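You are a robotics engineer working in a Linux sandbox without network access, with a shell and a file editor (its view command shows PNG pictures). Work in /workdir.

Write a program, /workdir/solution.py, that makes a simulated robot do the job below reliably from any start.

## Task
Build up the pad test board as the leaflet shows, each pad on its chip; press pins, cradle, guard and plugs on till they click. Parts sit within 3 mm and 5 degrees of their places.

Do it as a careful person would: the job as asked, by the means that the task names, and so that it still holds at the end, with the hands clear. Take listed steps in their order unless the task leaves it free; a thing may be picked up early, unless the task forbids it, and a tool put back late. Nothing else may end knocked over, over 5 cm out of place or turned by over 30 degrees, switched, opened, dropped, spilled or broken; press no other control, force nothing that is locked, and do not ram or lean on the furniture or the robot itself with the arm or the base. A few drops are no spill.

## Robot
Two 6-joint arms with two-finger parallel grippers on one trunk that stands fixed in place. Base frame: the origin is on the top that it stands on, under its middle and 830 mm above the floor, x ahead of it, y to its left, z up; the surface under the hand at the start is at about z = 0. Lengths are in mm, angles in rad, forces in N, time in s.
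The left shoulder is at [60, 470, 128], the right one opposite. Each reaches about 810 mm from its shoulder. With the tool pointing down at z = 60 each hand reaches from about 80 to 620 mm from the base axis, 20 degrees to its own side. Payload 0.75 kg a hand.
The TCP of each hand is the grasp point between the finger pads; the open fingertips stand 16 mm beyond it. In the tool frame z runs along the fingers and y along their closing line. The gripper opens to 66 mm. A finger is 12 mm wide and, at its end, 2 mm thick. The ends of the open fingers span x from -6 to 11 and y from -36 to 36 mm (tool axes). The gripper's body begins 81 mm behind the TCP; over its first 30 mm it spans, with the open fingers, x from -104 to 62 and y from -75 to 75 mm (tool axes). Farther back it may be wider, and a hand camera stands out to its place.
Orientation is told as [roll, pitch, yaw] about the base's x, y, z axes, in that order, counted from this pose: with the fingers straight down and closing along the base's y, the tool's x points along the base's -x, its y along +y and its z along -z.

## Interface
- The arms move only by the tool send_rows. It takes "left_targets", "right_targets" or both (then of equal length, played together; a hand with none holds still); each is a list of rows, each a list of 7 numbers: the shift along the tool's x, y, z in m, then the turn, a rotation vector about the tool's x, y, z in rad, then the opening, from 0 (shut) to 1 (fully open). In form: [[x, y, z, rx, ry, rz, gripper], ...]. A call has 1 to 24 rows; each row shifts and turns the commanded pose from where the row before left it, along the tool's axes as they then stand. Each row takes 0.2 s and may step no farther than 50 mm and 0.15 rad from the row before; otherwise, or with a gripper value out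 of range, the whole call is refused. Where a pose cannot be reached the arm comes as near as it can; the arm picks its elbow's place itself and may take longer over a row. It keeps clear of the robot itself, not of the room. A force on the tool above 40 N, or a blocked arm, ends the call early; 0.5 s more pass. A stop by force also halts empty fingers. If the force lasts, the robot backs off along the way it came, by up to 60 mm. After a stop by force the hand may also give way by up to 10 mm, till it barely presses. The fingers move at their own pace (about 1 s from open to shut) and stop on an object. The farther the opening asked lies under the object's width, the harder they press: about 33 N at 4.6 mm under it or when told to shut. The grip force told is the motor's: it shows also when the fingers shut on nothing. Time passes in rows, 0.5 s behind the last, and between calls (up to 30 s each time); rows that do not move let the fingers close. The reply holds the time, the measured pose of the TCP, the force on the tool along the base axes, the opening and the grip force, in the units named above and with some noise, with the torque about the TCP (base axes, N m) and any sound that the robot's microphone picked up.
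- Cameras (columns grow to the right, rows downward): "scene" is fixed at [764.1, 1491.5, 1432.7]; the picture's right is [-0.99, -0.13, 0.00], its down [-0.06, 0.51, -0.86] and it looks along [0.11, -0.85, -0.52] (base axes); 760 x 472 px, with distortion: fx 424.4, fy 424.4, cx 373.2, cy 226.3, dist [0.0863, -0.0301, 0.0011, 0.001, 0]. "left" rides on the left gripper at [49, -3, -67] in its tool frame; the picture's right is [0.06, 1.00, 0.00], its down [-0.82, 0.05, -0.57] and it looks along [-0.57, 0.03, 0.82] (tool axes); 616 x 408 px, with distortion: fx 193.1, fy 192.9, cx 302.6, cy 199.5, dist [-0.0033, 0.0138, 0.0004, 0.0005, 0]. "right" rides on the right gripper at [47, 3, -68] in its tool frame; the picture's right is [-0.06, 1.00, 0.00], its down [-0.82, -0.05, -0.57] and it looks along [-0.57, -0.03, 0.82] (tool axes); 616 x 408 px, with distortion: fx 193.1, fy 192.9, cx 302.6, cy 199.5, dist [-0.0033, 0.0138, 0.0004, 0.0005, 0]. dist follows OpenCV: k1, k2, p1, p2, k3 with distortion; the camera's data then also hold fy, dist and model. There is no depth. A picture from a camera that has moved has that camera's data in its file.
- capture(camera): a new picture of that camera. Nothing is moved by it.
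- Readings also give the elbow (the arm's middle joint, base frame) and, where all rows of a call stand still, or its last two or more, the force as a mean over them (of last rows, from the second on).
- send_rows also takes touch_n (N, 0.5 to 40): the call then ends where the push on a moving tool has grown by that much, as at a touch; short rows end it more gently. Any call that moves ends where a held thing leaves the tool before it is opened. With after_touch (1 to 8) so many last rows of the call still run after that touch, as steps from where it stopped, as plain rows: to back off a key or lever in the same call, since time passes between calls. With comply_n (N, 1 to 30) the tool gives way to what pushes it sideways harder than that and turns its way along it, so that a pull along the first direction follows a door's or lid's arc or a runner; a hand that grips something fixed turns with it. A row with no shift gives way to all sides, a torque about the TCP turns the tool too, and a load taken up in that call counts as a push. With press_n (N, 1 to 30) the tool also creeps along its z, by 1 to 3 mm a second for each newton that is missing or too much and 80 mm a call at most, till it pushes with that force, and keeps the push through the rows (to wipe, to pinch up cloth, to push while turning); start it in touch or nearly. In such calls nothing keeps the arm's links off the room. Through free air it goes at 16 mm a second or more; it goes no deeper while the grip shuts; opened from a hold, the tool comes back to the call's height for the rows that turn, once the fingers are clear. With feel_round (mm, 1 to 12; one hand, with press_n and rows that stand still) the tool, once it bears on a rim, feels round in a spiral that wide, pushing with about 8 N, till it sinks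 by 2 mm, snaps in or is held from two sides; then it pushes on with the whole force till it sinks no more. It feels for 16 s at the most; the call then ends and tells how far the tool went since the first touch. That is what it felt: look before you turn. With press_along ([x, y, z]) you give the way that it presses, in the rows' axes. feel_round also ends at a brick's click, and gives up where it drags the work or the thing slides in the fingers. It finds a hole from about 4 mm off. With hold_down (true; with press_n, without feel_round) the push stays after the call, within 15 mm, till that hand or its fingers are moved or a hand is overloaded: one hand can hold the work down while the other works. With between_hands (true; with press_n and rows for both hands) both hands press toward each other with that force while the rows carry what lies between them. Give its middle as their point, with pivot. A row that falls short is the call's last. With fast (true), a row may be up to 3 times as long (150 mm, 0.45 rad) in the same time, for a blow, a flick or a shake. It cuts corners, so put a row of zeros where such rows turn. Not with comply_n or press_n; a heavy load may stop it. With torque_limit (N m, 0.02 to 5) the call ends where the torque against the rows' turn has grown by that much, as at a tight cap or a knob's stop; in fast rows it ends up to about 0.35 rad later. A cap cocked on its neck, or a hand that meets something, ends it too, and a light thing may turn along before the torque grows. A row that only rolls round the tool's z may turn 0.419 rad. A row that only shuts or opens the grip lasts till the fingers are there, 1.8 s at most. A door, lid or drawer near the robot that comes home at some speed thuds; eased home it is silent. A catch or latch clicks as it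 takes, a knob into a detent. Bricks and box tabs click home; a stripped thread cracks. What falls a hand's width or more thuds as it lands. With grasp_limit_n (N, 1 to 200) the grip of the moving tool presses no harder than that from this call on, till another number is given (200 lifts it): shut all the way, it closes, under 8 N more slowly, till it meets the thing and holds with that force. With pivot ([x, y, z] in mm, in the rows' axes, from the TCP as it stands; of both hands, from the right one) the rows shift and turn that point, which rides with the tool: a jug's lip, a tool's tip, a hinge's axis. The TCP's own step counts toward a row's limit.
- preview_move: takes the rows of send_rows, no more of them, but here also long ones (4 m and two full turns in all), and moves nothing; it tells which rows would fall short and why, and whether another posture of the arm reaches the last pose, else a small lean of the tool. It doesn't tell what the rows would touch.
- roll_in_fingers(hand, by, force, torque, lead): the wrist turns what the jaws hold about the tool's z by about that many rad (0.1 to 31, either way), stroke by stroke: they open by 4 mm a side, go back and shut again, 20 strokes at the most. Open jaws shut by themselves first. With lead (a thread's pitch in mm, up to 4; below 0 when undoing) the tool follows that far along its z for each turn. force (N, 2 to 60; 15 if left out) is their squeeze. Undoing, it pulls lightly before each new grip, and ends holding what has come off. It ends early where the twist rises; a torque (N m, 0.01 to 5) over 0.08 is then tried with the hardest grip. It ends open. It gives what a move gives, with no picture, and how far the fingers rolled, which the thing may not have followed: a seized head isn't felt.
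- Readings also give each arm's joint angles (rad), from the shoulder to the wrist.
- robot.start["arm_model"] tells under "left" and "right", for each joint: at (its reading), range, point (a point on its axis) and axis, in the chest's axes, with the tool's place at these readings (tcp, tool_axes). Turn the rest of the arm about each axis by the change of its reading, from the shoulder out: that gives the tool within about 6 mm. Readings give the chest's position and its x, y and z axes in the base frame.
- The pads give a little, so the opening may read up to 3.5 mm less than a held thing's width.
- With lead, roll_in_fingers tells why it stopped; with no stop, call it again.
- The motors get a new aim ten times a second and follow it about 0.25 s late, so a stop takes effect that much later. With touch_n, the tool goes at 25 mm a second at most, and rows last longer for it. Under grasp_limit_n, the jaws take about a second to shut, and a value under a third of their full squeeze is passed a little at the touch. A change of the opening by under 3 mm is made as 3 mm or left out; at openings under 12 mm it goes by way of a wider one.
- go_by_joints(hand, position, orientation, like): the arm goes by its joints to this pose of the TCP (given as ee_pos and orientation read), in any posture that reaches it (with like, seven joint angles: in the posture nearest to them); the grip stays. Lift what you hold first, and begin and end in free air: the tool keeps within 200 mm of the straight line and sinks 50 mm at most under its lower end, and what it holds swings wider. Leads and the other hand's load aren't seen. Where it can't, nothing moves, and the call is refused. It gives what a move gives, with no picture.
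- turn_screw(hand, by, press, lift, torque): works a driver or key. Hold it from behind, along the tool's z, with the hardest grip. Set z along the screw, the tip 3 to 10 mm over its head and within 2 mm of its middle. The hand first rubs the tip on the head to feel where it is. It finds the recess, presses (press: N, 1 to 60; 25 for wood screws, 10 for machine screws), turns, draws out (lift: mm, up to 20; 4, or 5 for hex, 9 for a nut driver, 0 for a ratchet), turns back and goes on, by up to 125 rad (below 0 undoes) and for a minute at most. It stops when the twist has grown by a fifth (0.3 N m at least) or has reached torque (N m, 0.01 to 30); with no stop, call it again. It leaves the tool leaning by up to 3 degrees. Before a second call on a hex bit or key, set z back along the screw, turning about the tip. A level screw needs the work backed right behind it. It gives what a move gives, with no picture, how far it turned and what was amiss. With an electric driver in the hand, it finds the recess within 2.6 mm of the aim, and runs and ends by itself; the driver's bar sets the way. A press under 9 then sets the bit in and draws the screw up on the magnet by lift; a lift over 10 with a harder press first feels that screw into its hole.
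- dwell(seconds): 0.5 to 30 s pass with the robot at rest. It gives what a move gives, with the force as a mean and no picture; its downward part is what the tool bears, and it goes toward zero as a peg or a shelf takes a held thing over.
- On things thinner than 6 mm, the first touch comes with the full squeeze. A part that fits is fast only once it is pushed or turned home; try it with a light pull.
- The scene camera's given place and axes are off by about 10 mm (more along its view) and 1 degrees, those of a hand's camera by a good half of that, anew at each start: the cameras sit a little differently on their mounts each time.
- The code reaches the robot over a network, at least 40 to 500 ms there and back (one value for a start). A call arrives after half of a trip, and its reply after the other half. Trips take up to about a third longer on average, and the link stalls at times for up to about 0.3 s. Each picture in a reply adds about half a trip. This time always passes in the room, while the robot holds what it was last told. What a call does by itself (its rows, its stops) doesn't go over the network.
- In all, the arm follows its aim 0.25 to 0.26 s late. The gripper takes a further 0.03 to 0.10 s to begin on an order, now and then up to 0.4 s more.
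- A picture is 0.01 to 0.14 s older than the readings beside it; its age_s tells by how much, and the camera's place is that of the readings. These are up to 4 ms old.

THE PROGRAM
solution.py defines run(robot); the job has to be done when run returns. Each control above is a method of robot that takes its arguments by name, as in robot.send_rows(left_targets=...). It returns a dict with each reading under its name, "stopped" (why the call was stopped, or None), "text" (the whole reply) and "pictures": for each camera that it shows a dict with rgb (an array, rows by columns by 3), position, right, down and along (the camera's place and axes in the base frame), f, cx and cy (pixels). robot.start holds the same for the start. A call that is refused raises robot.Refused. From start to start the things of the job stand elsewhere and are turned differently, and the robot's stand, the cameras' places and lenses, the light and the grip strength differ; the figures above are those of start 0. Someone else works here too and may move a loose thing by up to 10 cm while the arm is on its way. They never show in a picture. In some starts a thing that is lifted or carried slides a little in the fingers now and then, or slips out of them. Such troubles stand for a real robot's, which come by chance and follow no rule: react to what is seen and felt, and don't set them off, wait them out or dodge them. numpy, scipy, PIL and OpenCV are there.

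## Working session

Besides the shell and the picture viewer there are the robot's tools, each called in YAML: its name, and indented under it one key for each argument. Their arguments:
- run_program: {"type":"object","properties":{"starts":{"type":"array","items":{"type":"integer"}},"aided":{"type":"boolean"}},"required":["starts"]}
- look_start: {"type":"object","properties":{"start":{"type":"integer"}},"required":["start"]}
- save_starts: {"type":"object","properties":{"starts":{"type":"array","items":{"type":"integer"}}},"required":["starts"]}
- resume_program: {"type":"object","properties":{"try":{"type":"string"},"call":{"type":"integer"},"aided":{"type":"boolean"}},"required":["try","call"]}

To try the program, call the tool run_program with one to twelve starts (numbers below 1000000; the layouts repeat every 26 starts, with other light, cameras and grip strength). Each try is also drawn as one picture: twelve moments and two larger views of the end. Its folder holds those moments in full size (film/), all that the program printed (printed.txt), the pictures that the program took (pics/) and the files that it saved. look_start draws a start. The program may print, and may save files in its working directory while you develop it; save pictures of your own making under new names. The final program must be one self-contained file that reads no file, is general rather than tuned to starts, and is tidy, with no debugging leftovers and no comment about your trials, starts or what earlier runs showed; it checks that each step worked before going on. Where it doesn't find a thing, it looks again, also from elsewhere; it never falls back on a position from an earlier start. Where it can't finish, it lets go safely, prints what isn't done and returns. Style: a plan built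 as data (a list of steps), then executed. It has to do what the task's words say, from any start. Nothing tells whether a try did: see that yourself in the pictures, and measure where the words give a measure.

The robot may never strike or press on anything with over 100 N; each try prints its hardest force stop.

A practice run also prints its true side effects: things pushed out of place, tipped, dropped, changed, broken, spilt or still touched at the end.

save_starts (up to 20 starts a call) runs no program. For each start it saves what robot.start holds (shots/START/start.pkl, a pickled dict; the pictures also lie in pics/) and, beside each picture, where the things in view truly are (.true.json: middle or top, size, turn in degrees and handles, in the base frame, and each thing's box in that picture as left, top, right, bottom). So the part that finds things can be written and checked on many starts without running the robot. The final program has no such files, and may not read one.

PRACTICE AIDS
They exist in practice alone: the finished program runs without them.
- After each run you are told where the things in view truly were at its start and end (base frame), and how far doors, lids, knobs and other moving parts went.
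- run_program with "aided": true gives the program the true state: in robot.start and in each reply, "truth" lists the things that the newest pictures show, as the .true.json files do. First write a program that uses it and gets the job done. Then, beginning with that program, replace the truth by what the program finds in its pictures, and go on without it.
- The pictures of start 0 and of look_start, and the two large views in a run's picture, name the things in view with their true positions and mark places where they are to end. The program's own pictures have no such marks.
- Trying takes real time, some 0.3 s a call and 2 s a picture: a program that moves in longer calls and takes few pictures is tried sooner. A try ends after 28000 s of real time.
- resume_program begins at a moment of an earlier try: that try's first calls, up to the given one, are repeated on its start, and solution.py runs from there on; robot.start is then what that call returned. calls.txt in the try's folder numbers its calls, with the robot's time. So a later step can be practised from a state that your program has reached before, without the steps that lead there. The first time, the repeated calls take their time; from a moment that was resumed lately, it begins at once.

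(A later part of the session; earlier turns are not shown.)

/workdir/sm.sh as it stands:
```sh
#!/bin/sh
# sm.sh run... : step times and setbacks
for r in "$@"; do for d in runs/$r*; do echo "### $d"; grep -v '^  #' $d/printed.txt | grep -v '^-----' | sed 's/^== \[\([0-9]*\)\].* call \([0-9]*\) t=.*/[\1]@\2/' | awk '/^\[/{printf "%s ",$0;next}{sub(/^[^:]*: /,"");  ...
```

run_program:
  starts: [2780,2764,2759,2665,2732,2737,2739,2740]

```text
start 2780: the program ran to its end; ended at 2671 s after 1530 calls; force stops 0; side effects: none; picture: runs/068_start2780/film.png
truly, at the start (base frame, mm): pad test board middle [413.0, 87.0, 22.0], turned -29.0 degrees; gap pad middle [314.0, -131.0, 19.0], turned 46.0 degrees; gap pad middle [359.0, -84.0, 18.0], turned 46.0 degrees; gap pad middle [268.0, -178.0, 20.0], turned 46.0 degrees; heat sink middle [150.0, -128.0, 23.0], turned -19.0 degrees; cooling fan middle [642.0, 198.0, 18.0], turned 92.0 degrees; cooling fan middle [644.0, 331.0, 18.0], turned 43.0 degrees; push pin middle [300.0, -202.0, 14.0], turned -124.0 degrees; push pin middle [262.0, -226.0, 14.0], turned 18.0 degrees; push pin middle [316.0, -80.0, 14.0], turned -42.0 degrees; push pin middle [342.0, -6.0, 14.0], turned 47.0 degrees; fan cradle middle [731.0, 257.0, 20.0], turned 140.0 degrees; fan guard middle [698.0, 388.0, 16.0], turned 149.0 degrees; sensor plug middle [483.0, 177.0, 6.0], turned -61.0 degrees; sensor plug middle [566.0, 313.0, 14.0], turned -100.0 degrees; heat sink board middle [267.0, -86.0, 13.0], turned 46.0 degrees
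truly, at the end (base frame, mm): pad test board middle [413.0, 87.0, 22.0], turned -29.0 degrees; heat sink middle [418.0, 97.0, 47.0], turned -29.0 degrees; cooling fan middle [437.0, 87.0, 75.0], turned 61.0 degrees; cooling fan middle [399.0, 108.0, 75.0], turned 61.0 degrees; push pin middle [370.0, 145.0, 43.0], turned -98.0 degrees; push pin middle [485.0, 81.0, 43.0], turned -134.0 degrees; push pin middle [467.0, 50.0, 43.0], turned -56.0 degrees; fan cradle middle [418.0, 97.0, 61.0], turned 151.0 degrees; fan guard middle [418.0, 97.0, 80.0], turned 151.0 degrees; sensor plug middle [359.0, 73.0, 38.0], turned -96.0 degrees; sensor plug middle [394.0, 53.0, 38.0], turned -3.0 degrees; sensor plug middle [428.0, 33.0, 38.0], turned -142.0 degrees; test board leaflet middle [172.0, 228.0, 133.0], turned 51.0 degrees
truly, parts that move: seventh island drawer slides from 0 (shut) to 360 (open) mm: 0 at the start, 0 to 0 on the way, 0 at the end; sixth island drawer slides from 0 (shut) to 360 (open) mm: 0 at the start, 0 to 0 on the way, 0 at the end
cpu 0s 305MB
== [] lay down what is held call 1486 t=2554
  #1487 ok 1s cpu 0s 305MB
== [19] put the leaflet back call 1487 t=2556
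  #1499 leaflet 0.48 655 [10 7.15 0 0 -0 0.21]
  #1499 way 25.00 [107 239 129] [-1.14 -0.87 2.29 0.23 1.12 1.84]
  #1503 gripped 2.40 [1.3 -1.7 3.3]
  #1515 set 2.40 [2.2 -6.4 6.8] [-0.02 0.82 -3.8]
  #1528 leaflet 0.61 854 [-11 6.39 -0.01 -0.03 0 -0.16]
  #1530 ok 58s cpu 3s 305MB
== [20] take the hands away call 1530 t=2671
  #1530 ok 0s cpu 0s 305MB
The board is built up.
----------------------------------------------------------------------------------------------------------------------------------------------------------------------------------------------------------------------------------------------------------------------------------------------------------------------------------------------------------------------------------------------------------------------------------------------------------------------------------------------------------------------------------------------------------------------------------------------------------------------------------------------------------------------------------------------------------------------------------------------------------------------------------------------------------------------------------------------------------------------------------------------------------------------------------------------------------------------------------------------------------------------------------------------------------------------------------------------------------------------------------------------------------------------------------------------------------------------------------------------------------------------------------------------------------------------------------------------------------------------------------------------------------------------------------------------------------------------------------------------------------------------------------------------------------------------------------------------------------------------------------------------------------------------------------------------------------------------------------------------------------------------------------------------------------------------------------------------------------------------------------------------------------------------------------------------------------------------------------------------------------------------------------------------------------------------

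start 2764: the program ran to its end; ended at 2934 s after 1511 calls; force stops 0; side effects: none; picture: runs/068_start2764/film.png
truly, at the start (base frame, mm): pad test board middle [461.0, -136.0, 22.0], turned 111.0 degrees; gap pad middle [701.0, -272.0, 19.0], turned 133.0 degrees; gap pad middle [657.0, -225.0, 18.0], turned 133.0 degrees; gap pad middle [746.0, -320.0, 20.0], turned 133.0 degrees; heat sink middle [645.0, -325.0, 23.0], turned 133.0 degrees; cooling fan middle [307.0, -3.0, 18.0], turned -171.0 degrees; cooling fan middle [232.0, 76.0, 18.0], turned 135.0 degrees; push pin middle [594.0, -496.0, 6.0], turned -115.0 degrees; push pin middle [587.0, -340.0, 14.0], turned -28.0 degrees; push pin middle [521.0, -291.0, 14.0], turned 160.0 degrees; fan cradle middle [129.0, 87.0, 18.0], turned 130.0 degrees; fan guard middle [335.0, 113.0, 16.0], turned 16.0 degrees; sensor plug middle [361.0, 49.0, 14.0], turned -47.0 degrees; sensor plug middle [274.0, 198.0, 14.0], turned -69.0 degrees; sensor plug middle [128.0, 145.0, 6.0], turned 43.0 degrees; test board leaflet middle [239.0, -320.0, 133.0], turned 152.0 degrees
truly, at the end (base frame, mm): pad test board middle [461.0, -136.0, 22.0], turned 112.0 degrees; heat sink middle [450.0, -141.0, 47.0], turned 111.0 degrees; cooling fan middle [442.0, -120.0, 75.0], turned -158.0 degrees; push pin middle [409.0, -85.0, 43.0], turned -8.0 degrees; push pin middle [491.0, -195.0, 45.0], turned -44.0 degrees; push pin middle [442.0, -72.0, 44.0], turned 133.0 degrees; fan cradle middle [450.0, -141.0, 61.0], turned 111.0 degrees; fan guard middle [450.0, -141.0, 80.0], turned 112.0 degrees; sensor plug middle [512.0, -159.0, 38.0], turned -60.0 degrees; sensor plug middle [497.0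, -121.0, 38.0], turned 82.0 degrees; sensor plug middle [483.0, -84.0, 38.0], turned -73.0 degrees; test board leaflet middle [239.0, -324.0, 133.0], turned 153.0 degrees
truly, parts that move: seventh island drawer slides from 0 (shut) to 360 (open) mm: 0 at the start, 0 to 0 on the way, 0 at the end; sixth island drawer slides from 0 (shut) to 360 (open) mm: 0 at the start, 0 to 0 on the way, 0 at the end
 312MB
== [] lay down what is held call 1466 t=2810
  #1467 ok 1s cpu 0s 312MB
== [19] put the leaflet back call 1467 t=2812
  #1481 leaflet 0.60 702 [0.49 -0.64 -0 -0.01 -0 -1.23]
  #1481 way 25.00 [84 234 130] [-1.89 -0.82 2.23 0.35 1.35 0.76]
  #1486 gripped 2.70 [-3.2 0.5 8.2]
  #1498 set 2.70 [-1.9 1.6 0.3] [0.66 0.13 -3.32]
  #1510 leaflet 0.70 594 [-3.13 4.15 -0 -0.02 0 0.47]
  #1511 ok 58s cpu 3s 312MB
== [20] take the hands away call 1511 t=2934
  #1511 ok 0s cpu 0s 312MB
The board is built up.
--------------------------------------------------------------------------------------------------------------------------------------------------------------------------------------------------------------------------------------------------------------------------------------------------------------------------------------------------------------------------------------------------------------------------------------------------------------------------------------------------------------------------------------------------------------------------------------------------------------------------------------------------------------------------------------------------------------------------------------------------------------------------------------------------------------------------------------------------------------------------------------------------------------------------------------------------------------------------------------------------------------------------------------------------------------------------------------------------------------------------------------------------------------------------------------------------------------------------------------------------------------------------------------------------------------------------------------------------------------------------------------------------------------------------------------------------------------------------------------------------------------------------------------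--------------------------------------------------------------------------------------------------------------------------------------------------------------------------------------------------------------------------------------------------------------------------------------------------------------------------------------------------------------------------------------------------------------------------------------------------------------------------------------------------------------------------------

start 2759: the program ran to its end; ended at 4197 s after 2334 calls; force stops 0; side effects: none; picture: runs/068_start2759/film.png
truly, at the start (base frame, mm): pad test board middle [358.0, 33.0, 22.0], turned 45.0 degrees; gap pad middle [237.0, -198.0, 19.0], turned 49.0 degrees; gap pad middle [279.0, -149.0, 18.0], turned 49.0 degrees; gap pad middle [194.0, -247.0, 20.0], turned 49.0 degrees; heat sink middle [205.0, -120.0, 23.0], turned -121.0 degrees; cooling fan middle [523.0, 190.0, 18.0], turned 44.0 degrees; cooling fan middle [566.0, 228.0, 18.0], turned 127.0 degrees; push pin middle [286.0, -219.0, 9.0], turned 11.0 degrees; push pin middle [319.0, -130.0, 14.0], turned 45.0 degrees; push pin middle [153.0, -271.0, 14.0], turned -24.0 degrees; fan cradle middle [608.0, 121.0, 20.0], turned 61.0 degrees; fan guard middle [707.0, 248.0, 15.0], turned -101.0 degrees; sensor plug middle [680.0, 345.0, 6.0], turned 162.0 degrees; sensor plug middle [625.0, 352.0, 6.0], turned -4.0 degrees; sensor plug middle [432.0, 135.0, 6.0], turned 37.0 degrees; test board leaflet middle [224.0, 284.0, 133.0], turned 52.0 degrees
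truly, at the end (base frame, mm): pad test board middle [359.0, 33.0, 22.0], turned 45.0 degrees; heat sink middle [350.0, 42.0, 47.0], turned -135.0 degrees; cooling fan middle [334.0, 26.0, 75.0], turned -45.0 degrees; cooling fan middle [366.0, 57.0, 75.0], turned 44.0 degrees; push pin middle [291.0, 8.0, 43.0], turned 142.0 degrees; push pin middle [384.0, 101.0, 43.0], turned -139.0 degrees; push pin middle [410.0, 75.0, 44.0], turned 110.0 degrees; push pin middle [316.0, -18.0, 43.0], turned -27.0 degrees; fan cradle middle [350.0, 42.0, 61.0], turned -136.0 degrees; fan guard middle [350.0, 42.0, 80.0], turned 45.0 degrees; sensor plug middle [358.0, -23.0, 38.0], turned -53.0 degrees; sensor plug middle [386.0, 5.0, 38.0], turned 6.0 degrees; sensor plug middle [414.0, 34.0, 38.0], turned -6.0 degrees; test board leaflet middle [220.0, 287.0, 133.0], turned 53.0 degrees; table sign middle [622.0, 580.0, 55.0], turned -41.0 degrees
truly, parts that move: seventh island drawer slides from 0 (shut) to 360 (open) mm: 0 at the start, 0 to 0 on the way, 0 at the end; sixth island drawer slides from 0 (shut) to 360 (open) mm: 0 at the start, 0 to 0 on the way, 0 at the end

== [] lay down what is held call 2289 t=4088
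  #2290 ok 1s cpu 0s 331MB
== [19] put the leaflet back call 2290 t=4091
  #2303 leaflet 0.73 680 [-0.48 -0.34 0 0.01 -0 0.06]
  #2303 way 25.00 [43 250 130] [-1.11 -0.85 2.24 -0.24 1.29 -1.16]
  #2307 gripped 2.60 [-2.7 -1.6 4.2]
  #2319 set 2.60 [3.8 -3.4 6.1] [-0.36 -1.22 -3.83]
  #2332 leaflet 0.64 761 [-1.06 3.21 -0.01 -0.04 0 0.61]
  #2334 ok 45s cpu 3s 331MB
== [20] take the hands away call 2334 t=4197
  #2334 ok 0s cpu 0s 331MB
The board is built up.
-----------------------------------------------------------------------------------------------------------------------------------------------------------------------------------------------------------------------------------------------------------------------------------------------------------------------------------------------------------------------------------------------------------------------------------------------------------------------------------------------------------------------------------------------------------------------------------------------------------------------------------------------------------------------------------------------------------------------------------------------------------------------------------------------------------------------------------------------------------------------------------------------------------------------------------------------------------------------------------------------------------------------------------------------------------------------------------------------------------------------------------------------------------------------------------------------------------------------------------------------------------------------------------------------------------------------------------------------------------------------------------------------------------------------------------------------------------------------------------------------------------------------------------------------------------------------------------------------------------------------------------------------------------------------------------------------------------------------------------------------------------------------------------------------------------------------------------------------------------------------------------------------------------------------------------------------------------------------------------------------------------------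-----------------------------------------------------

start 2665: the program ran to its end; ended at 2475 s after 1567 calls; force stops 0; side effects: none; picture: runs/068_start2665/film.png
truly, at the start (base frame, mm): pad test board middle [399.0, -13.0, 22.0], turned 121.0 degrees; gap pad middle [237.0, -194.0, 19.0], turned 45.0 degrees; gap pad middle [283.0, -148.0, 18.0], turned 45.0 degrees; gap pad middle [191.0, -240.0, 20.0], turned 45.0 degrees; heat sink middle [182.0, -140.0, 23.0], turned 45.0 degrees; cooling fan middle [580.0, 347.0, 18.0], turned -118.0 degrees; cooling fan middle [536.0, 206.0, 18.0], turned -49.0 degrees; push pin middle [284.0, -75.0, 12.0], turned 63.0 degrees; push pin middle [181.0, 8.0, 6.0], turned 120.0 degrees; push pin middle [328.0, -139.0, 14.0], turned 15.0 degrees; push pin middle [294.0, -206.0, 12.0], turned -11.0 degrees; fan cradle middle [559.0, 90.0, 20.0], turned 99.0 degrees; fan guard middle [638.0, 240.0, 16.0], turned -132.0 degrees; sensor plug middle [615.0, 138.0, 14.0], turned -138.0 degrees; sensor plug middle [397.0, 194.0, 14.0], turned 106.0 degrees; sensor plug middle [474.0, 183.0, 14.0], turned -21.0 degrees
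truly, at the end (base frame, mm): pad test board middle [398.0, -13.0, 22.0], turned 122.0 degrees; heat sink middle [388.0, -19.0, 47.0], turned -58.0 degrees; cooling fan middle [400.0, -37.0, 75.0], turned -148.0 degrees; cooling fan middle [376.0, 0.0, 75.0], turned -58.0 degrees; push pin middle [369.0, 46.0, 44.0], turned -150.0 degrees; push pin middle [408.0, -85.0, 43.0], turned 149.0 degrees; push pin middle [338.0, 27.0, 43.0], turned 89.0 degrees; fan cradle middle [388.0, -19.0, 61.0], turned 122.0 degrees; fan guard middle [388.0, -19.0, 80.0], turned 122.0 degrees; table sign middle [622.0, 580.0, 55.0], turned -41.0 degrees; test board leaflet middle [160.0, 241.0, 133.0], turned 44.0 degrees
truly, parts that move: seventh island drawer slides from 0 (shut) to 360 (open) mm: 0 at the start, 0 to 0 on the way, 0 at the end; sixth island drawer slides from 0 (shut) to 360 (open) mm: 0 at the start, 0 to 0 on the way, 0 at the end
pu 0s 332MB
== [] lay down what is held call 1522 t=2373
  #1523 ok 1s cpu 0s 332MB
== [19] put the leaflet back call 1523 t=2375
  #1534 leaflet 0.52 668 [-1.86 -3.22 0 0 -0 -0.1]
  #1534 way 25.00 [90 236 128] [-1.18 -0.9 2.29 0.31 1.2 1.74]
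  #1541 gripped 2.70 [2 -5.1 -2.5]
  #1552 set 2.70 [6.1 -1.8 2.3] [-2.27 -3.66 -1.43]
  #1565 leaflet 0.69 626 [-6.92 -2.54 0 0 -0.01 -1.86]
  #1567 ok 49s cpu 3s 332MB
== [20] take the hands away call 1567 t=2475
  #1567 ok 0s cpu 0s 332MB
The board is built up.
----------------------------------------------------------------------------------------------------------------------------------------------------------------------------------------------------------------------------------------------------------------------------------------------------------------------------------------------------------------------------------------------------------------------------------------------------------------------------------------------------------------------------------------------------------------------------------------------------------------------------------------------------------------------------------------------------------------------------------------------------------------------------------------------------------------------------------------------------------------------------------------------------------------------------------------------------------------------------------------------------------------------------------------------------------------------------------------------------------------------------------------------------------------------------------------------------------------------------------------------------------------------------------------------------------------------------------------------------------------------------------------------------------------------------------------------------------------------------------------------------------------------------------------------------------------------------------------------------------------------------------------------------------------------------------------------------------------------------------------------------------------------------------------------------------------------------------------------------------------------------------------------------------------------------------------------------------------------------------------------------------------------------------------------------------------------

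start 2732: the program ran to its end; ended at 2354 s after 1459 calls; force stops 0; side effects: none; picture: runs/068_start2732/film.png
truly, at the start (base frame, mm): pad test board middle [240.0, 20.0, 22.0], turned -90.0 degrees; gap pad middle [200.0, 273.0, 19.0], turned -90.0 degrees; gap pad middle [199.0, 208.0, 18.0], turned -90.0 degrees; gap pad middle [200.0, 338.0, 20.0], turned -90.0 degrees; heat sink middle [277.0, 273.0, 23.0], turned -90.0 degrees; cooling fan middle [272.0, -194.0, 18.0], turned 172.0 degrees; cooling fan middle [328.0, -131.0, 18.0], turned -58.0 degrees; push pin middle [302.0, 125.0, 6.0], turned 89.0 degrees; push pin middle [186.0, 177.0, 14.0], turned 147.0 degrees; push pin middle [363.0, 414.0, 6.0], turned -54.0 degrees; push pin middle [153.0, 184.0, 12.0], turned 164.0 degrees; fan cradle middle [178.0, -151.0, 20.0], turned 41.0 degrees; fan guard middle [265.0, -380.0, 15.0], turned 25.0 degrees; sensor plug middle [259.0, -275.0, 14.0], turned 72.0 degrees; sensor plug middle [65.0, -228.0, 7.0], turned -154.0 degrees; fan board middle [260.0, -245.0, 13.0], turned -90.0 degrees
truly, at the end (base frame, mm): pad test board middle [240.0, 20.0, 22.0], turned -90.0 degrees; heat sink middle [252.0, 19.0, 47.0], turned -90.0 degrees; cooling fan middle [252.0, -2.0, 75.0], turned 180.0 degrees; cooling fan middle [252.0, 41.0, 75.0], turned 0.0 degrees; push pin middle [270.0, 86.0, 44.0], turned -45.0 degrees; push pin middle [270.0, -46.0, 44.0], turned -8.0 degrees; push pin middle [234.0, -46.0, 43.0], turned 44.0 degrees; push pin middle [234.0, 86.0, 44.0], turned 176.0 degrees; fan cradle middle [252.0, 19.0, 61.0], turned 90.0 degrees; fan guard middle [252.0, 19.0, 80.0], turned 90.0 degrees; sensor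 plug middle [201.0, 60.0, 38.0], turned -110.0 degrees; sensor plug middle [201.0, 20.0, 38.0], turned -178.0 degrees; sensor plug middle [201.0, -20.0, 38.0], turned 5.0 degrees; table sign middle [470.0, -550.0, 55.0], turned -176.0 degrees; heat sink board middle [265.0, 273.0, 13.0], turned -90.0 degrees; fan board middle [260.0, -245.0, 13.0], turned -90.0 degrees
truly, parts that move: seventh island drawer slides from 0 (shut) to 360 (open) mm: 0 at the start, 0 to 0 on the way, 0 at the end; sixth island drawer slides from 0 (shut) to 360 (open) mm: 0 at the start, 0 to 0 on the way, 0 at the end
 [1 0.4 12] [0.74 0.37 -0.74]
  #1455 board 0.68 1907 [0.21 -0.07 0 -0.29 -0.21 -0.15]
  #1455 mounted 0.62 0.38 262 [-0.18 -0.09 -1.08 -0.54 1.73 -0]
  #1455 ok 84s cpu 5s 320MB
== [18] make sure that nothing has come loose call 1455 t=2340
  #1455 ok 0s cpu 0s 320MB
== [] lay down what is held call 1455 t=2340
  #1456 ok 1s cpu 0s 320MB
== [19] put the leaflet back call 1456 t=2342
  #1456 ok 0s cpu 0s 320MB
== [20] take the hands away call 1456 t=2342
  #1459 ok 4s cpu 0s 320MB
The board is built up.
-----------------------------------------------------------------------------------------------------------------------------------------------------------------------------------------------------------------------------------------------------------------------------------------------------------------------------------------------------------------------------------------------------------------------------------------------------------------------------------------------------------------------------------------------------------------------------------------------------------------------------------------------------------------------------------------------------------------------------------------------------------------------------------------------------------------------------------------------------------------------------------------------------------------------------------------------------------------------------------------------------------------------------------------------------------------------------------------------------------------------------------------------------------------------------------------------------------------------------------------------------------------------------------------------------------------------------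-----------------------------------------------------------------------------------------------------------------------------------------------------------------------------------------------------------------------------------------------------------------------------------------------------------------------------------------------------------------------------------------------------------------------------------------------------------------------------------------------------------------------------------------------------------------------------------------------------------------------------------------------------------------------------------------------------------------------------------------

start 2737: the program ran to its end; ended at 2169 s after 1356 calls; force stops 0; side effects: none; picture: runs/068_start2737/film.png
truly, at the start (base frame, mm): pad test board middle [243.0, 40.0, 22.0], turned -18.0 degrees; heat sink middle [272.0, 270.0, 23.0], turned -90.0 degrees; cooling fan middle [345.0, -109.0, 16.0], turned 75.0 degrees; cooling fan middle [378.0, -357.0, 16.0], turned -90.0 degrees; push pin middle [272.0, 418.0, 6.0], turned -56.0 degrees; push pin middle [255.0, 156.0, 14.0], turned -78.0 degrees; push pin middle [393.0, 358.0, 6.0], turned -19.0 degrees; fan cradle middle [189.0, -185.0, 20.0], turned 6.0 degrees; fan guard middle [141.0, -283.0, 14.0], turned -84.0 degrees; sensor plug middle [199.0, -305.0, 14.0], turned -174.0 degrees; sensor plug middle [319.0, -179.0, 14.0], turned -138.0 degrees; sensor plug middle [326.0, -394.0, 6.0], turned -47.0 degrees; test board leaflet middle [513.0, 46.0, 133.0], turned -95.0 degrees; fan board middle [260.0, -245.0, 13.0], turned -90.0 degrees; heat sink board middle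 [260.0, 270.0, 13.0], turned -90.0 degrees
truly, at the end (base frame, mm): pad test board middle [243.0, 39.0, 22.0], turned -18.0 degrees; heat sink middle [247.0, 51.0, 47.0], turned -18.0 degrees; push pin middle [190.0, 89.0, 44.0], turned -124.0 degrees; push pin middle [179.0, 54.0, 44.0], turned -4.0 degrees; fan cradle middle [247.0, 51.0, 61.0], turned -18.0 degrees; fan guard middle [247.0, 51.0, 80.0], turned -18.0 degrees; table sign middle [470.0, -550.0, 55.0], turned -176.0 degrees; heat sink board middle [260.0, 270.0, 13.0], turned -90.0 degrees; fan board middle [261.0, -245.0, 13.0], turned -90.0 degrees
truly, parts that move: seventh island drawer slides from 0 (shut) to 360 (open) mm: 0 at the start, 0 to 0 on the way, 0 at the end; sixth island drawer slides from 0 (shut) to 360 (open) mm: 0 at the start, 0 to 0 on the way, 0 at the end
1 [-5.5 -5.9 22] [-0.6 0.18 0.29]
  #1352 board 0.60 1610 [-0.22 0.18 0.53 0.2 0.36 0.25]
  #1352 mounted 0.61 1.00 257 [-0.1 0.14 -1.12 -0.17 0.92 0]
  #1352 ok 53s cpu 4s 324MB
== [18] make sure that nothing has come loose call 1352 t=2159
  #1352 ok 0s cpu 0s 324MB
== [] lay down what is held call 1352 t=2159
  #1354 ok 1s cpu 0s 324MB
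== [19] put the leaflet back call 1354 t=2163
  #1354 ok 0s cpu 0s 324MB
== [20] take the hands away call 1354 t=2163
  #1356 ok 2s cpu 0s 324MB
The board is built up.
----------------------------------------------------------------------------------------------------------------------------------------------------------------------------------------------------------------------------------------------------------------------------------------------------------------------------------------------------------------------------------------------------------------------------------------------------------------------------------------------------------------------------------------------------------------------------------------------------------------------------------------------------------------------------------------------------------------------------------------------------------------------------------------------------------------------------------------------------------------------------------------------------------------------------------------------------------------------------------------------------------------------------------------------------------------------------------------------------------------------------------------------------------------------------------------------------------------------------------------------------------------------------------------------------------------------------------------------------------------------------------------------------------------------------------------------------------------------------------------------------------------------------------------------------------------------------------------------------------------------------------------------------------------------------------------------------------------------------------------------------------------------------------------------------------------------------------------------------------------------------------------------------------------------------------------------------------------------------------------------------------------------------------------------------------------------

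start 2739: the program ran to its end; ended at 3261 s after 1815 calls; force stops 0; side effects: none; picture: runs/068_start2739/film.png
truly, at the start (base frame, mm): pad test board middle [472.0, 71.0, 22.0], turned -21.0 degrees; gap pad middle [308.0, -124.0, 19.0], turned 45.0 degrees; gap pad middle [354.0, -78.0, 18.0], turned 45.0 degrees; gap pad middle [262.0, -170.0, 20.0], turned 45.0 degrees; heat sink middle [253.0, -69.0, 23.0], turned 45.0 degrees; cooling fan middle [704.0, 245.0, 18.0], turned -1.0 degrees; cooling fan middle [665.0, 400.0, 18.0], turned -91.0 degrees; push pin middle [262.0, 92.0, 6.0], turned -145.0 degrees; push pin middle [265.0, 17.0, 14.0], turned 12.0 degrees; push pin middle [301.0, 58.0, 9.0], turned 18.0 degrees; fan cradle middle [619.0, 202.0, 20.0], turned 45.0 degrees; fan guard middle [750.0, 335.0, 16.0], turned 28.0 degrees; sensor plug middle [597.0, 309.0, 14.0], turned -12.0 degrees; sensor plug middle [685.0, 148.0, 6.0], turned 19.0 degrees; sensor plug middle [506.0, 341.0, 6.0], turned 134.0 degrees; test board leaflet middle [214.0, 288.0, 133.0], turned 41.0 degrees
truly, at the end (base frame, mm): pad test board middle [472.0, 71.0, 22.0], turned -21.0 degrees; heat sink middle [476.0, 82.0, 47.0], turned 159.0 degrees; cooling fan middle [496.0, 75.0, 75.0], turned -21.0 degrees; cooling fan middle [456.0, 90.0, 75.0], turned -111.0 degrees; push pin middle [422.0, 123.0, 44.0], turned 69.0 degrees; push pin middle [545.0, 75.0, 43.0], turned 57.0 degrees; push pin middle [408.0, 89.0, 44.0], turned -161.0 degrees; fan cradle middle [476.0, 82.0, 61.0], turned -21.0 degrees; fan guard middle [476.0, 82.0, 80.0], turned -22.0 degrees; sensor plug middle [421.0, 49.0, 38.0], turned 162.0 degrees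; sensor plug middle [458.0, 34.0, 38.0], turned -125.0 degrees; sensor plug middle [495.0, 20.0, 38.0], turned -125.0 degrees; test board leaflet middle [213.0, 292.0, 133.0], turned 41.0 degrees
truly, parts that move: seventh island drawer slides from 0 (shut) to 360 (open) mm: 0 at the start, 0 to 0 on the way, 0 at the end; sixth island drawer slides from 0 (shut) to 360 (open) mm: 0 at the start, 0 to 0 on the way, 0 at the end; seventh island cupboard door turns from 0 (shut) to 88 (open) degrees: 0 at the start, 0 to 0 on the way, 0 at the end
pu 0s 326MB
== [] lay down what is held call 1772 t=3155
  #1772 ok 0s cpu 0s 326MB
== [19] put the leaflet back call 1772 t=3155
  #1784 leaflet 0.45 709 [-0.55 2.33 0 -0 -0 0.76]
  #1784 way 25.00 [-2.09 235 128] [-1.36 -0.93 2.27 0.06 1.29 1.55]
  #1788 gripped 2.60 [2.9 -3.2 3.6]
  #1802 set 2.60 [6 0 5.7] [0.18 0.33 -3.21]
  #1814 leaflet 0.52 696 [0.15 2.62 -0.01 -0.02 0 0.53]
  #1815 ok 44s cpu 3s 326MB
== [20] take the hands away call 1815 t=3261
  #1815 ok 0s cpu 0s 326MB
The board is built up.
-------------------------------------------------------------------------------------------------------------------------------------------------------------------------------------------------------------------------------------------------------------------------------------------------------------------------------------------------------------------------------------------------------------------------------------------------------------------------------------------------------------------------------------------------------------------------------------------------------------------------------------------------------------------------------------------------------------------------------------------------------------------------------------------------------------------------------------------------------------------------------------------------------------------------------------------------------------------------------------------------------------------------------------------------------------------------------------------------------------------------------------------------------------------------------------------------------------------------------------------------------------------------------------------------------------------------------------------------------------------------------------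---------------------------------------------------------------------------------------------------------------------------------------------------------------------------------------------------------------------------------------------------------------------------------------------------------------------------------------------------------------------------------------------------------------------------------------------------------------------------------------------------------------------------------------------------------------------------------------------------------------------------------------------------------------------------------

start 2740: the program ran to its end; ended at 2801 s after 1553 calls; force stops 1, the hardest at 40 N; side effects: none; picture: runs/068_start2740/film.png
truly, at the start (base frame, mm): pad test board middle [400.0, 74.0, 22.0], turned 143.0 degrees; gap pad middle [243.0, -132.0, 19.0], turned 46.0 degrees; gap pad middle [288.0, -85.0, 18.0], turned 46.0 degrees; gap pad middle [198.0, -179.0, 20.0], turned 46.0 degrees; heat sink middle [187.0, -79.0, 23.0], turned 46.0 degrees; cooling fan middle [678.0, 358.0, 17.0], turned 171.0 degrees; cooling fan middle [436.0, 260.0, 18.0], turned 134.0 degrees; push pin middle [149.0, -214.0, 8.0], turned -168.0 degrees; push pin middle [174.0, 43.0, 14.0], turned -83.0 degrees; fan cradle middle [529.0, 151.0, 20.0], turned -86.0 degrees; fan guard middle [664.0, 232.0, 15.0], turned 132.0 degrees; sensor plug middle [470.0, 221.0, 14.0], turned -126.0 degrees; sensor plug middle [587.0, 444.0, 14.0], turned -84.0 degrees; sensor plug middle [627.0, 388.0, 14.0], turned 177.0 degrees; heat sink board middle [196.0, -87.0, 13.0], turned 46.0 degrees; test board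 leaflet middle [158.0, 253.0, 133.0], turned 39.0 degrees
truly, at the end (base frame, mm): pad test board middle [400.0, 74.0, 22.0], turned 143.0 degrees; heat sink middle [392.0, 64.0, 47.0], turned 144.0 degrees; cooling fan middle [409.0, 51.0, 75.0], turned 144.0 degrees; push pin middle [435.0, 10.0, 43.0], turned 178.0 degrees; push pin middle [456.0, 39.0, 43.0], turned 50.0 degrees; fan cradle middle [392.0, 64.0, 61.0], turned -36.0 degrees; fan guard middle [392.0, 64.0, 80.0], turned 143.0 degrees; sensor plug middle [455.0, 81.0, 38.0], turned 61.0 degrees; sensor plug middle [423.0, 105.0, 38.0], turned 52.0 degrees; sensor plug middle [391.0, 129.0, 38.0], turned 20.0 degrees; test board leaflet middle [167.0, 262.0, 133.0], turned 38.0 degrees; table sign middle [622.0, 651.0, 55.0], turned -41.0 degrees; fan board middle [556.0, 291.0, 13.0], turned 42.0 degrees
truly, parts that move: seventh island drawer slides from 0 (shut) to 360 (open) mm: 0 at the start, 0 to 0 on the way, 0 at the end; sixth island drawer slides from 0 (shut) to 360 (open) mm: 0 at the start, 0 to 0 on the way, 0 at the end
36MB
== [] lay down what is held call 1508 t=2693
  #1509 ok 1s cpu 0s 336MB
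== [19] put the leaflet back call 1509 t=2695
  #1520 leaflet 0.45 838 [7.66 -0.19 -0 -0 -0 -0.06]
  #1520 way 25.00 [57 231 129] [-0.68 -0.88 2.25 -0.29 1.31 -0.95]
  #1524 gripped 2.70 [-2.6 0.7 3.5]
  #1539 set 2.70 [-3.2 0.2 -1.9] [1.53 -1.72 -1.48]
  #1551 leaflet 0.62 624 [-2.91 -0.43 -0 -0.01 0 0.56]
  #1553 ok 50s cpu 3s 336MB
== [20] take the hands away call 1553 t=2801
  #1553 ok 0s cpu 0s 336MB
The board is built up.
------------------------------------------------------------------------------------------------------------------------------------------------------------------------------------------------------------------------------------------------------------------------------------------------------------------------------------------------------------------------------------------------------------------------------------------------------------------------------------------------------------------------------------------------------------------------------------------------------------------------------------------------------------------------------------------------------------------------------------------------------------------------------------------------------------------------------------------------------------------------------------------------------------------------------------------------------------------------------------------------------------------------------------------------------------------------------------------------------------------------------------------------------------------------------------------------------------------------------------------------------------------------------------------------------------------------------------------------------------------------------------------------------------------------------------------------------------------------------------------------------------------------------------------------------------------------------------------------------------------------------------------------------------------------------------------------------------------------------------------------------------------------------------------------------------------------------------------------------------------------------------------------------------------------------------------------------------------------------------------------------------------------------------------------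----------------------
```

```bash
cd /workdir && cp -r src old/src_068 && ./sm.sh 068 | cut -c1-200; cat fin.py; python fin.py 068 2>&1 | cut -c1-260
```

```text
### runs/068_start2665
     ! '1', 'OMP_NUM_THREADS': '1'} 2
[0]@0 [1]@134 [2]@197 [3]@349 [4]@390 [5]@447 [6]@500 [7]@569 [8]@631 [9]@690 [10]@792 [11]@899 [12]@967 [13]@1019 [14]@1081 [15]@1159 [16]@1235 [17]@1310 [18]@1522 []@1522 [19]@1523 [20]@1567 
     ! The board is built up.

### runs/068_start2732
     ! '1', 'OMP_NUM_THREADS': '1'} 2
[0]@0 [1]@131 [2]@131 [3]@268 [4]@308 [5]@351 [6]@396 [7]@446 [8]@502 [9]@568 [10]@627 
     ! no pin is to be seen
[11]@978 [12]@1042 [13]@1094 [14]@1147 [15]@1220 [16]@1279 [17]@1349 [18]@1455 []@1455 [19]@1456 [20]@1456 
     ! The board is built up.

  #1171   taken SLID [0.68 -0.04 -6.58 -0.12 -0.01 -0.07]
  #1174   taken SLID [0.71 -0.03 -6.6 -0.05 0.01 -0.06]
### runs/068_start2737
     ! '1', 'OMP_NUM_THREADS': '1'} 2
[0]@0 [1]@142 [2]@142 [3]@263 [4]@309 [5]@358 [6]@412 
     ! the left arm was stopped: stopped in row 10 (left hand): the held thing left the tool; the commanded pose is now the measured one
     ! the heat sink slipped out of the fingers
[7]@514 [8]@586 [9]@650 [10]@717 
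     ! the left arm has no free way
[11]@833 [12]@911 [13]@963 [14]@1013 [15]@1080 [16]@1191 [17]@1287 [18]@1352 []@1352 [19]@1354 [20]@1354 
     ! The board is built up.

  #432 STOPPED left stopped in row 10 (left hand): the held thing left the tool; the commanded pose is now the measured one [0 -0.5 0.2]
### runs/068_start2739
     ! '1', 'OMP_NUM_THREADS': '1'} 2
[0]@0 [1]@130 [2]@192 [3]@382 [4]@429 [5]@482 [6]@526 [7]@588 [8]@675 [9]@742 [10]@845 [11]@907 [12]@976 [13]@1047 [14]@1103 [15]@1172 [16]@1268 [17]@1386 
     ! no orange plug is to be seen
[18]@1772 []@1772 [19]@1772 [20]@1815 
     ! The board is built up.

  #1008   taken SLID [1.62 -0.1 5.48 -0.51 0.11 -0.1]
  #1011   taken SLID [1.61 -0.08 5.5 -0.43 0.07 -0.07]
### runs/068_start2740
     ! '1', 'OMP_NUM_THREADS': '1'} 2
[0]@0 [1]@135 [2]@195 [3]@358 [4]@399 [5]@443 [6]@494 [7]@544 [8]@617 [9]@714 [10]@793 
     ! the pin slipped out of the fingers
[11]@975 [12]@1041 [13]@1092 [14]@1152 [15]@1222 
     ! the fingers catch on something beside the red plug
[16]@1348 [17]@1411 [18]@1508 []@1508 [19]@1509 [20]@1553 
     ! The board is built up.

  #822 STOPPED left stopped in row 4 (left hand): the held thing left the tool; the commanded pose is now the measured one [1 -1.8 1]
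  #1339 STOPPED left stopped in row 2 (left hand): the force on the tool passed its limit at 40 N (the readings are from after the stop); the commande
### runs/068_start2759
     ! '1', 'OMP_NUM_THREADS': '1'} 2
[0]@0 [1]@133 [2]@193 [3]@344 [4]@397 [5]@442 [6]@496 [7]@559 [8]@630 [9]@706 [10]@778 
     ! no pin is to be seen
     ! no pin is to be seen
     ! no pin is to be seen
     ! no pin is to be seen
     ! the pin isn't between the fingers
[11]@1592 [12]@1727 [13]@1793 [14]@1857 [15]@1984 [16]@2093 [17]@2197 [18]@2289 []@2289 [19]@2290 [20]@2334 
     ! The board is built up.

### runs/068_start2764
     ! '1', 'OMP_NUM_THREADS': '1'} 2
[0]@0 [1]@133 [2]@192 [3]@341 [4]@394 [5]@443 [6]@489 [7]@541 [8]@602 [9]@657 [10]@762 
     ! the pin isn't where it was
[11]@886 [12]@965 [13]@1013 [14]@1077 [15]@1153 [16]@1223 [17]@1288 [18]@1466 []@1466 [19]@1467 [20]@1511 
     ! The board is built up.

  #918   taken SLID [0.75 0.03 0.28 0.17 -4.94 -0.2]
  #921   taken SLID [0.74 0.01 0.27 0.05 -4.94 -0.19]
### runs/068_start2780
     ! '1', 'OMP_NUM_THREADS': '1'} 2
[0]@0 [1]@134 [2]@195 [3]@328 [4]@378 [5]@429 [6]@473 
     ! the heat sink doesn't sit right
[7]@594 [8]@664 [9]@794 [10]@866 [11]@938 [12]@1016 [13]@1071 [14]@1140 [15]@1186 [16]@1291 [17]@1395 [18]@1486 []@1486 [19]@1487 [20]@1530 
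     ! The board is built up.

  #970   taken SLID [1.03 0.1 3.49 -0.17 1.07 -0.67]
  #973   taken SLID [1.04 0.11 3.45 0.59 0.99 -0.6]
# montage of the finished boards of a batch, with the clicks heard per step
from devlib import *
import sys,re
rows=[]
for run in [os.path.basename(r) for b in sys.argv[1:] for r in sorted(glob.glob(f'runs/{b}*'))]:
    txt=open(f'runs/{run}/printed.txt').read()
    m=re.search(r'== \[\] lay down what is held call (\d+)',txt)
    if not m: continue
    parts=re.split(r'== \[(\d*)\]',txt); snaps={k:t.count('heard: snap') for k,t in zip(parts[1::2],parts[2::2])}
    other=set(re.findall(r'heard: (.*)',txt))
    print(run,' '.join(f'{k}:{v}' for k,v in snaps.items() if v or k in '7 8 9 10 11 14 15 16 17'.split()),other)
    sc=state(run,'end'); F=[f for f in run_pics(run) if not os.path.basename(f).startswith('000')]; i=F.index(file_at(run,int(m[1])))
    T=[crop(pic_shot(sc,f),apply(sc.board.pose,(0,0,40)),95,320,.8) for f in F[i-1:i+1]]
    o=np.ascontiguousarray(np.hstack(T)); cv2.putText(o,run,(5,15),0,.5,(255,255,0)); rows.append(o)
rows+=[0*rows[0]]*(len(rows)%2)
cv2.imwrite('v/fin.png',np.vstack([np.hstack(rows[k:k+2]) for k in range(0,len(rows),2)])[...,::-1])
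068_start2665 7:1 8:1 9:1 10:1 11:1 14:1 15:1 16:1 17:1 {'snap'}
068_start2732 7:1 8:1 9:1 10:1 11:1 14:1 15:1 16:1 17:1 {'snap'}
068_start2737 7:1 8:1 9:1 10:1 11:1 14:1 15:1 16:1 17:1 {'snap'}
068_start2739 7:1 8:1 9:1 10:1 11:1 14:1 15:1 16:1 17:1 {'snap'}
068_start2740 7:1 8:1 9:1 10:1 11:1 14:1 15:1 16:1 17:1 {'snap'}
068_start2759 7:1 8:1 9:1 10:1 11:1 14:1 15:1 16:1 17:1 {'snap'}
068_start2764 7:1 8:1 9:1 10:1 11:1 14:1 15:1 16:1 17:1 {'snap'}
068_start2780 7:1 8:1 9:1 10:1 11:1 14:1 15:1 16:1 17:1 {'snap'}
```

View /workdir/v/fin.png

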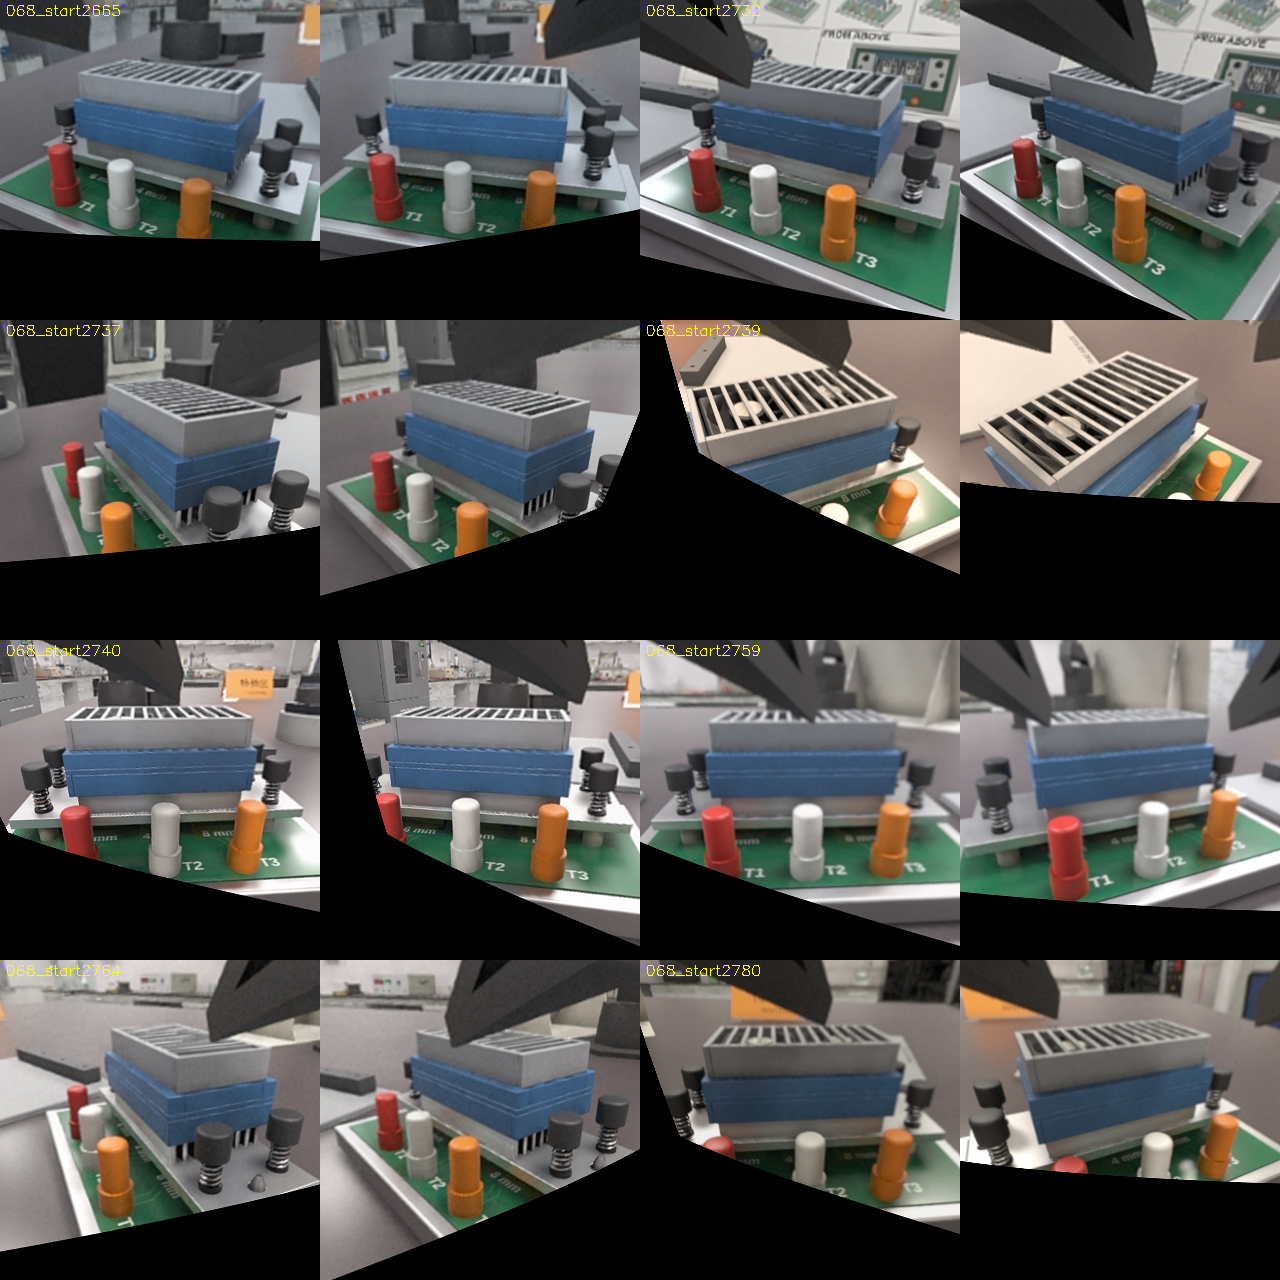

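```bash
cd /workdir && cat src/n_stock.py; awk '/== \[10\]/,/== \[11\]/' runs/068_start2759/printed.txt | cut -c1-150 | head -150
```

```text
# ---------------------------------------------------------------- taking stock

# The loose parts, those that are plainest to see first.
STOCK = {SINK: 1, CRADLE: 1, GUARD: 1, FAN: 2, BLUE_PAD: 1, YELLOW_PAD: 1, PINK_PAD: 1,
         RED_PLUG: 1, ORANGE_PLUG: 1, PIN: 4, WHITE_PLUG: 1}
SURE, LIKELY = 0.62, 0.42


def comb(scene, points, distance):
    """Pictures of many places, each taken by the nearer arm."""
    shots = []
    for arm in scene.arms:
        own = [point for point in points if scene.nearest_arm(point) is arm]
        if own:
            make_way(scene, arm)
        while own:
            point = own.pop(norm(np.array(own) - arm.tool[:3, 3], axis=1).argmin())
            shots += look_at(scene, arm, point, distance)
    return shots


def best_shots(shots, point, count=3):
    """The pictures that show a place from nearest and most steeply."""
    def worth(shot):
        line = shot.camera[:3, 3] - point
        framed = shot.shows(shot.project(point + lattice((-25, 25, 3), (-25, 25, 3), (0, 0, 1)))).mean()
        return framed ** 2 * line[2] ** 2 / norm(line) ** 3.5

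    return sorted(shots, key=worth)[-count:]


def look_closely(scene, arm, kind, point):
    make_way(scene, arm)
    shots = look_at(scene, arm, point, 105 + max(kind.size) / 2)
    return shots and shots + look_aside(scene, arm, 25)


def freshest(scene, kind, found):
    """The scored poses, each counting the less the more often its place has been examined in vain."""
    return [(score * 0.7 ** sum(norm(apply(where, kind.middle) - place) < 20 for place in scene.examined), where)
            for score, where in found]


def note_parts(scene, shots, centres, reach, kinds):
    """Add the missing parts that the pictures show around some places, with a closer look where in doubt."""
    plans = [PlanView(shots, centre[:2] - reach, centre[:2] + reach, 2, scene) for centre in centres]
    for kind in kinds:
        missing = STOCK[kind] - len(scene.of(kind))
        if missing <= 0:
            continue
        hints = [each for plan in plans for each in plan.suggest(kind, scene.things, 40, 20)
                 if kind in scene.handled or not scene.on_board(kind, each[1])]
        hints = distinct(freshest(scene, kind, hints), [kind.middle], 20, 2 * missing + (14 if kind.round else 2))
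        hints += [(0, where) for where in scene.likely_places(kind)]
        found = []
        for _, where in hints:
            point = apply(where, kind.middle)
            if sum(merit > SURE and not scene.taken(kind, place) for merit, place in found) < missing:
                found += freshest(scene, kind, scene.recognise(best_shots(shots, point), kind, point, 6))
                found = distinct(found, [kind.head], 0.8 * kind.width, missing + 4)
        note(kind.name, np.array([merit for merit, _ in found]))  #D
        checked = []
        for merit, where in found:
            point, enough = apply(where, kind.middle), sum(each[0] > SURE for each in checked) >= missing
            if enough or merit < 0.1 * scene.rigour or scene.taken(kind, where):
                continue
            if merit < SURE and (close := look_closely(scene, scene.nearest_arm(point), kind, point)):
                checked += scene.recognise(close, kind, point, 10)[:1]
                scene.examined.append(point)
                note(" closer", point, checked and checked[-1][0])  #D
                checked and keep(close, kind, checked[-1][1])  #D
            else:
                checked.append((merit, where))
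            checked = distinct(checked, [kind.head], 0.8 * kind.width, missing + 4)
        for merit, where in checked:
            if merit > LIKELY * scene.rigour and len(scene.of(kind)) < STOCK[kind] and not scene.taken(kind, where):
                scene.things.append(Thing(kind, where))
                check_truth(scene.things[-1])  #D


def take_stock(scene, kinds=tuple(STOCK), reach=270):
    """Go over the trays, the board and the top around them, and note where the parts lie."""
    grounds = scene.of(SINK_TRAY, FAN_TRAY, BOARD)
    points = [apply(tray.pose, point) for tray in grounds
              for point in lattice((60 - reach, reach - 60, 4), (80 - reach, reach - 80, 4), (10, 10, 1))
              if tray is not scene.board]
    shots = comb(scene, points + [scene.board.centre], 200)
    if scene.overview:
        scene.calibrate(scene.overview + shots, (3,))
        scene.overview = []
    note_parts(scene, shots, [ground.centre for ground in grounds], reach, kinds)


def find_furniture_again(scene):
    """Overlook the bench with the empty hands, after the board or a tray has been moved."""
    shots, trays = [], {tray: tray.pose for tray in scene.of(SINK_TRAY, FAN_TRAY)}
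    for arm in scene.arms:
        make_way(scene, arm)
        for q in [] if arm.load else [lookout(arm, *place) for place in LOOKOUTS]:
            if scene.route(arm, q) is not None:
                go(scene, arm, q)
                shots.append(arm.look())
    found = [scene.find_again(shots, thing) for thing in (scene.board, *trays)]
    scene.unsure = not all(found)
    if not found[0]:
        raise Setback("the board isn't to be seen")
    if any(norm(to_twist(inverse(before) @ tray.pose) / spread(8, 3)) > 1 for tray, before in trays.items()):
        scene.things = [thing for thing in scene.things if not thing.kind.holds or thing in scene.mounted]
        take_stock(scene)


def find(scene, kind):
    """The loose parts of a kind; where none is known, they are looked for, first where the last one was lost."""
    if not scene.loose(kind) and scene.last_seen is not None:
        points = scene.last_seen * (1, 1, 0) + lattice((-65, 65, 2), (-65, 65, 2), (15, 15, 1))
        note_parts(scene, comb(scene, [*points, points.mean(0)], 190), [scene.last_seen], 150, [kind])
    scene.last_seen = None
    if not scene.loose(kind):
        take_stock(scene, [kind], scene.rng.uniform(260, 330))
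    if not scene.loose(kind):
        scene.misses, scene.rigour = scene.misses[1:], 0.88 * scene.rigour
        raise Setback(f"no {kind.name} is to be seen")
    return scene.loose(kind)
== [10] press the fourth pin in call 778 t=1338
  #881 pin [0.51 0.4 0.37 0.36 0.34]
  #890  closer [697 264 6.82] 0.00
  #899  closer [289 -220 11] 0.30
  #905  closer [74 -164 29] 0.28
press the fourth pin in: no pin is to be seen
  #1017 pin [0.36 0.33 0.32 0.31 0.29]
  #1024  closer [138 -76 27] 0.27
  #1030  closer [167 -41 19] 0.26
  #1036  closer [169 -24 8.13] 0.32
press the fourth pin in: no pin is to be seen
  #1142 pin [0.36 0.28 0.24 0.23 0.23]
  #1149  closer [69 -160 27] 0.31
  #1158  closer [545 198 10] 0.10
  #1166  closer [289 -220 11] 0.29
press the fourth pin in: no pin is to be seen
  #1274 pin [0.38 0.33 0.24 0.23 0.22]
  #1281  closer [104 -115 25] 0.24
  #1290  closer [427 143 8.5] 0.06
  #1299  closer [182 -40 31] 0.25
  #1308  closer [627 108 17] 0.09
press the fourth pin in: no pin is to be seen
  #1414 pin [0.23 0.23 0.2 0.19 0.18]
  #1421  closer [137 -76 23] 0.29
  #1430  closer [629 332 11] 0.22
  #1439  closer [112 -119 31] 0.20
  #1448  closer [628 339 9.22] 0.25
  #1454  closer [682 334 5.56] 0.09
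  #1456 move pin Move right 0.01 True
  #1464 approach pin [0.29 0.27 0.13 0.11]
  #1470 approach pin [0.27 0.25 0.1 0.02]
  #1470   refit 0.41 [0.19 -1.86 -0.02]
  #1471 then Move 0.52 True
  #1478 at 0.86 [0.24 -0.55 -0.78] 8.76 25 [1.7 1.9 -3.3]
  #1479 shut 0.00
press the fourth pin in: the pin isn't between the fingers
  #1498 pin [0.22 0.21 0.2 0.18 0.17]
  #1504  closer [66 -157 23] 0.32
  #1510  closer [290 -219 9.61] 0.32
  #1516  closer [119 -80 12] 0.23
  #1522  closer [257 -209 30] 0.12
  #1528  closer [169 -22 10] 0.13
  #1530 move pin Move right 1.04 True
  #1537 approach pin [0.5 0.3 0.2 0.1]
  #1537 then Move 0.85 True
  #1543 at 0.71 [0.61 -0.21 -0.39] 44.78 25 [-2.2 -1.9 4.8]
  #1544 shut 12.50
  #1550 held 0.82 0.82 111 [0.71 0.03 -0.76 0.06 5.64 0] [0.72 0.03 -0.77 0.06 5.75 0]
  #1550   taken  [0.16 0.07 -0.46 0.06 5.64 0]
  #1553 held 0.73 0.73 220 [0.53 0.1 -0.49 0.15 4.08 0] [0.52 0.1 -0.49 0.15 4.22 -0]
  #1553   taken  [0.16 0.11 -0.28 0.15 4.08 0]
  #1553 board 0.66 1203 [1.33 1.61 1.27 -1.4 -0.25 0.23]
  #1562 over [0.33 -0.21 -0.86]
  #1565 over [0.04 0.09 -0.02]
  #1574 in [0 0] 4.92 [0.69 -0.23 4.92]
  #1582 TEXT right heard: snap
  #1582 pushed -0.91 1 [1.6 2.8 20] [0.87 -0.45 -0.91]
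  #1592 board 0.56 1133 [-0.89 0.68 -0.27 0.83 0.35 -0.55]
  #1592 mounted 0.58 0.85 243 [2.93 0.81 -1.87 1.77 -1.74 0.01]
  #1592 ok 929s cpu 208s 331MB
== [11] press the cradle on call 1592 t=2991
```

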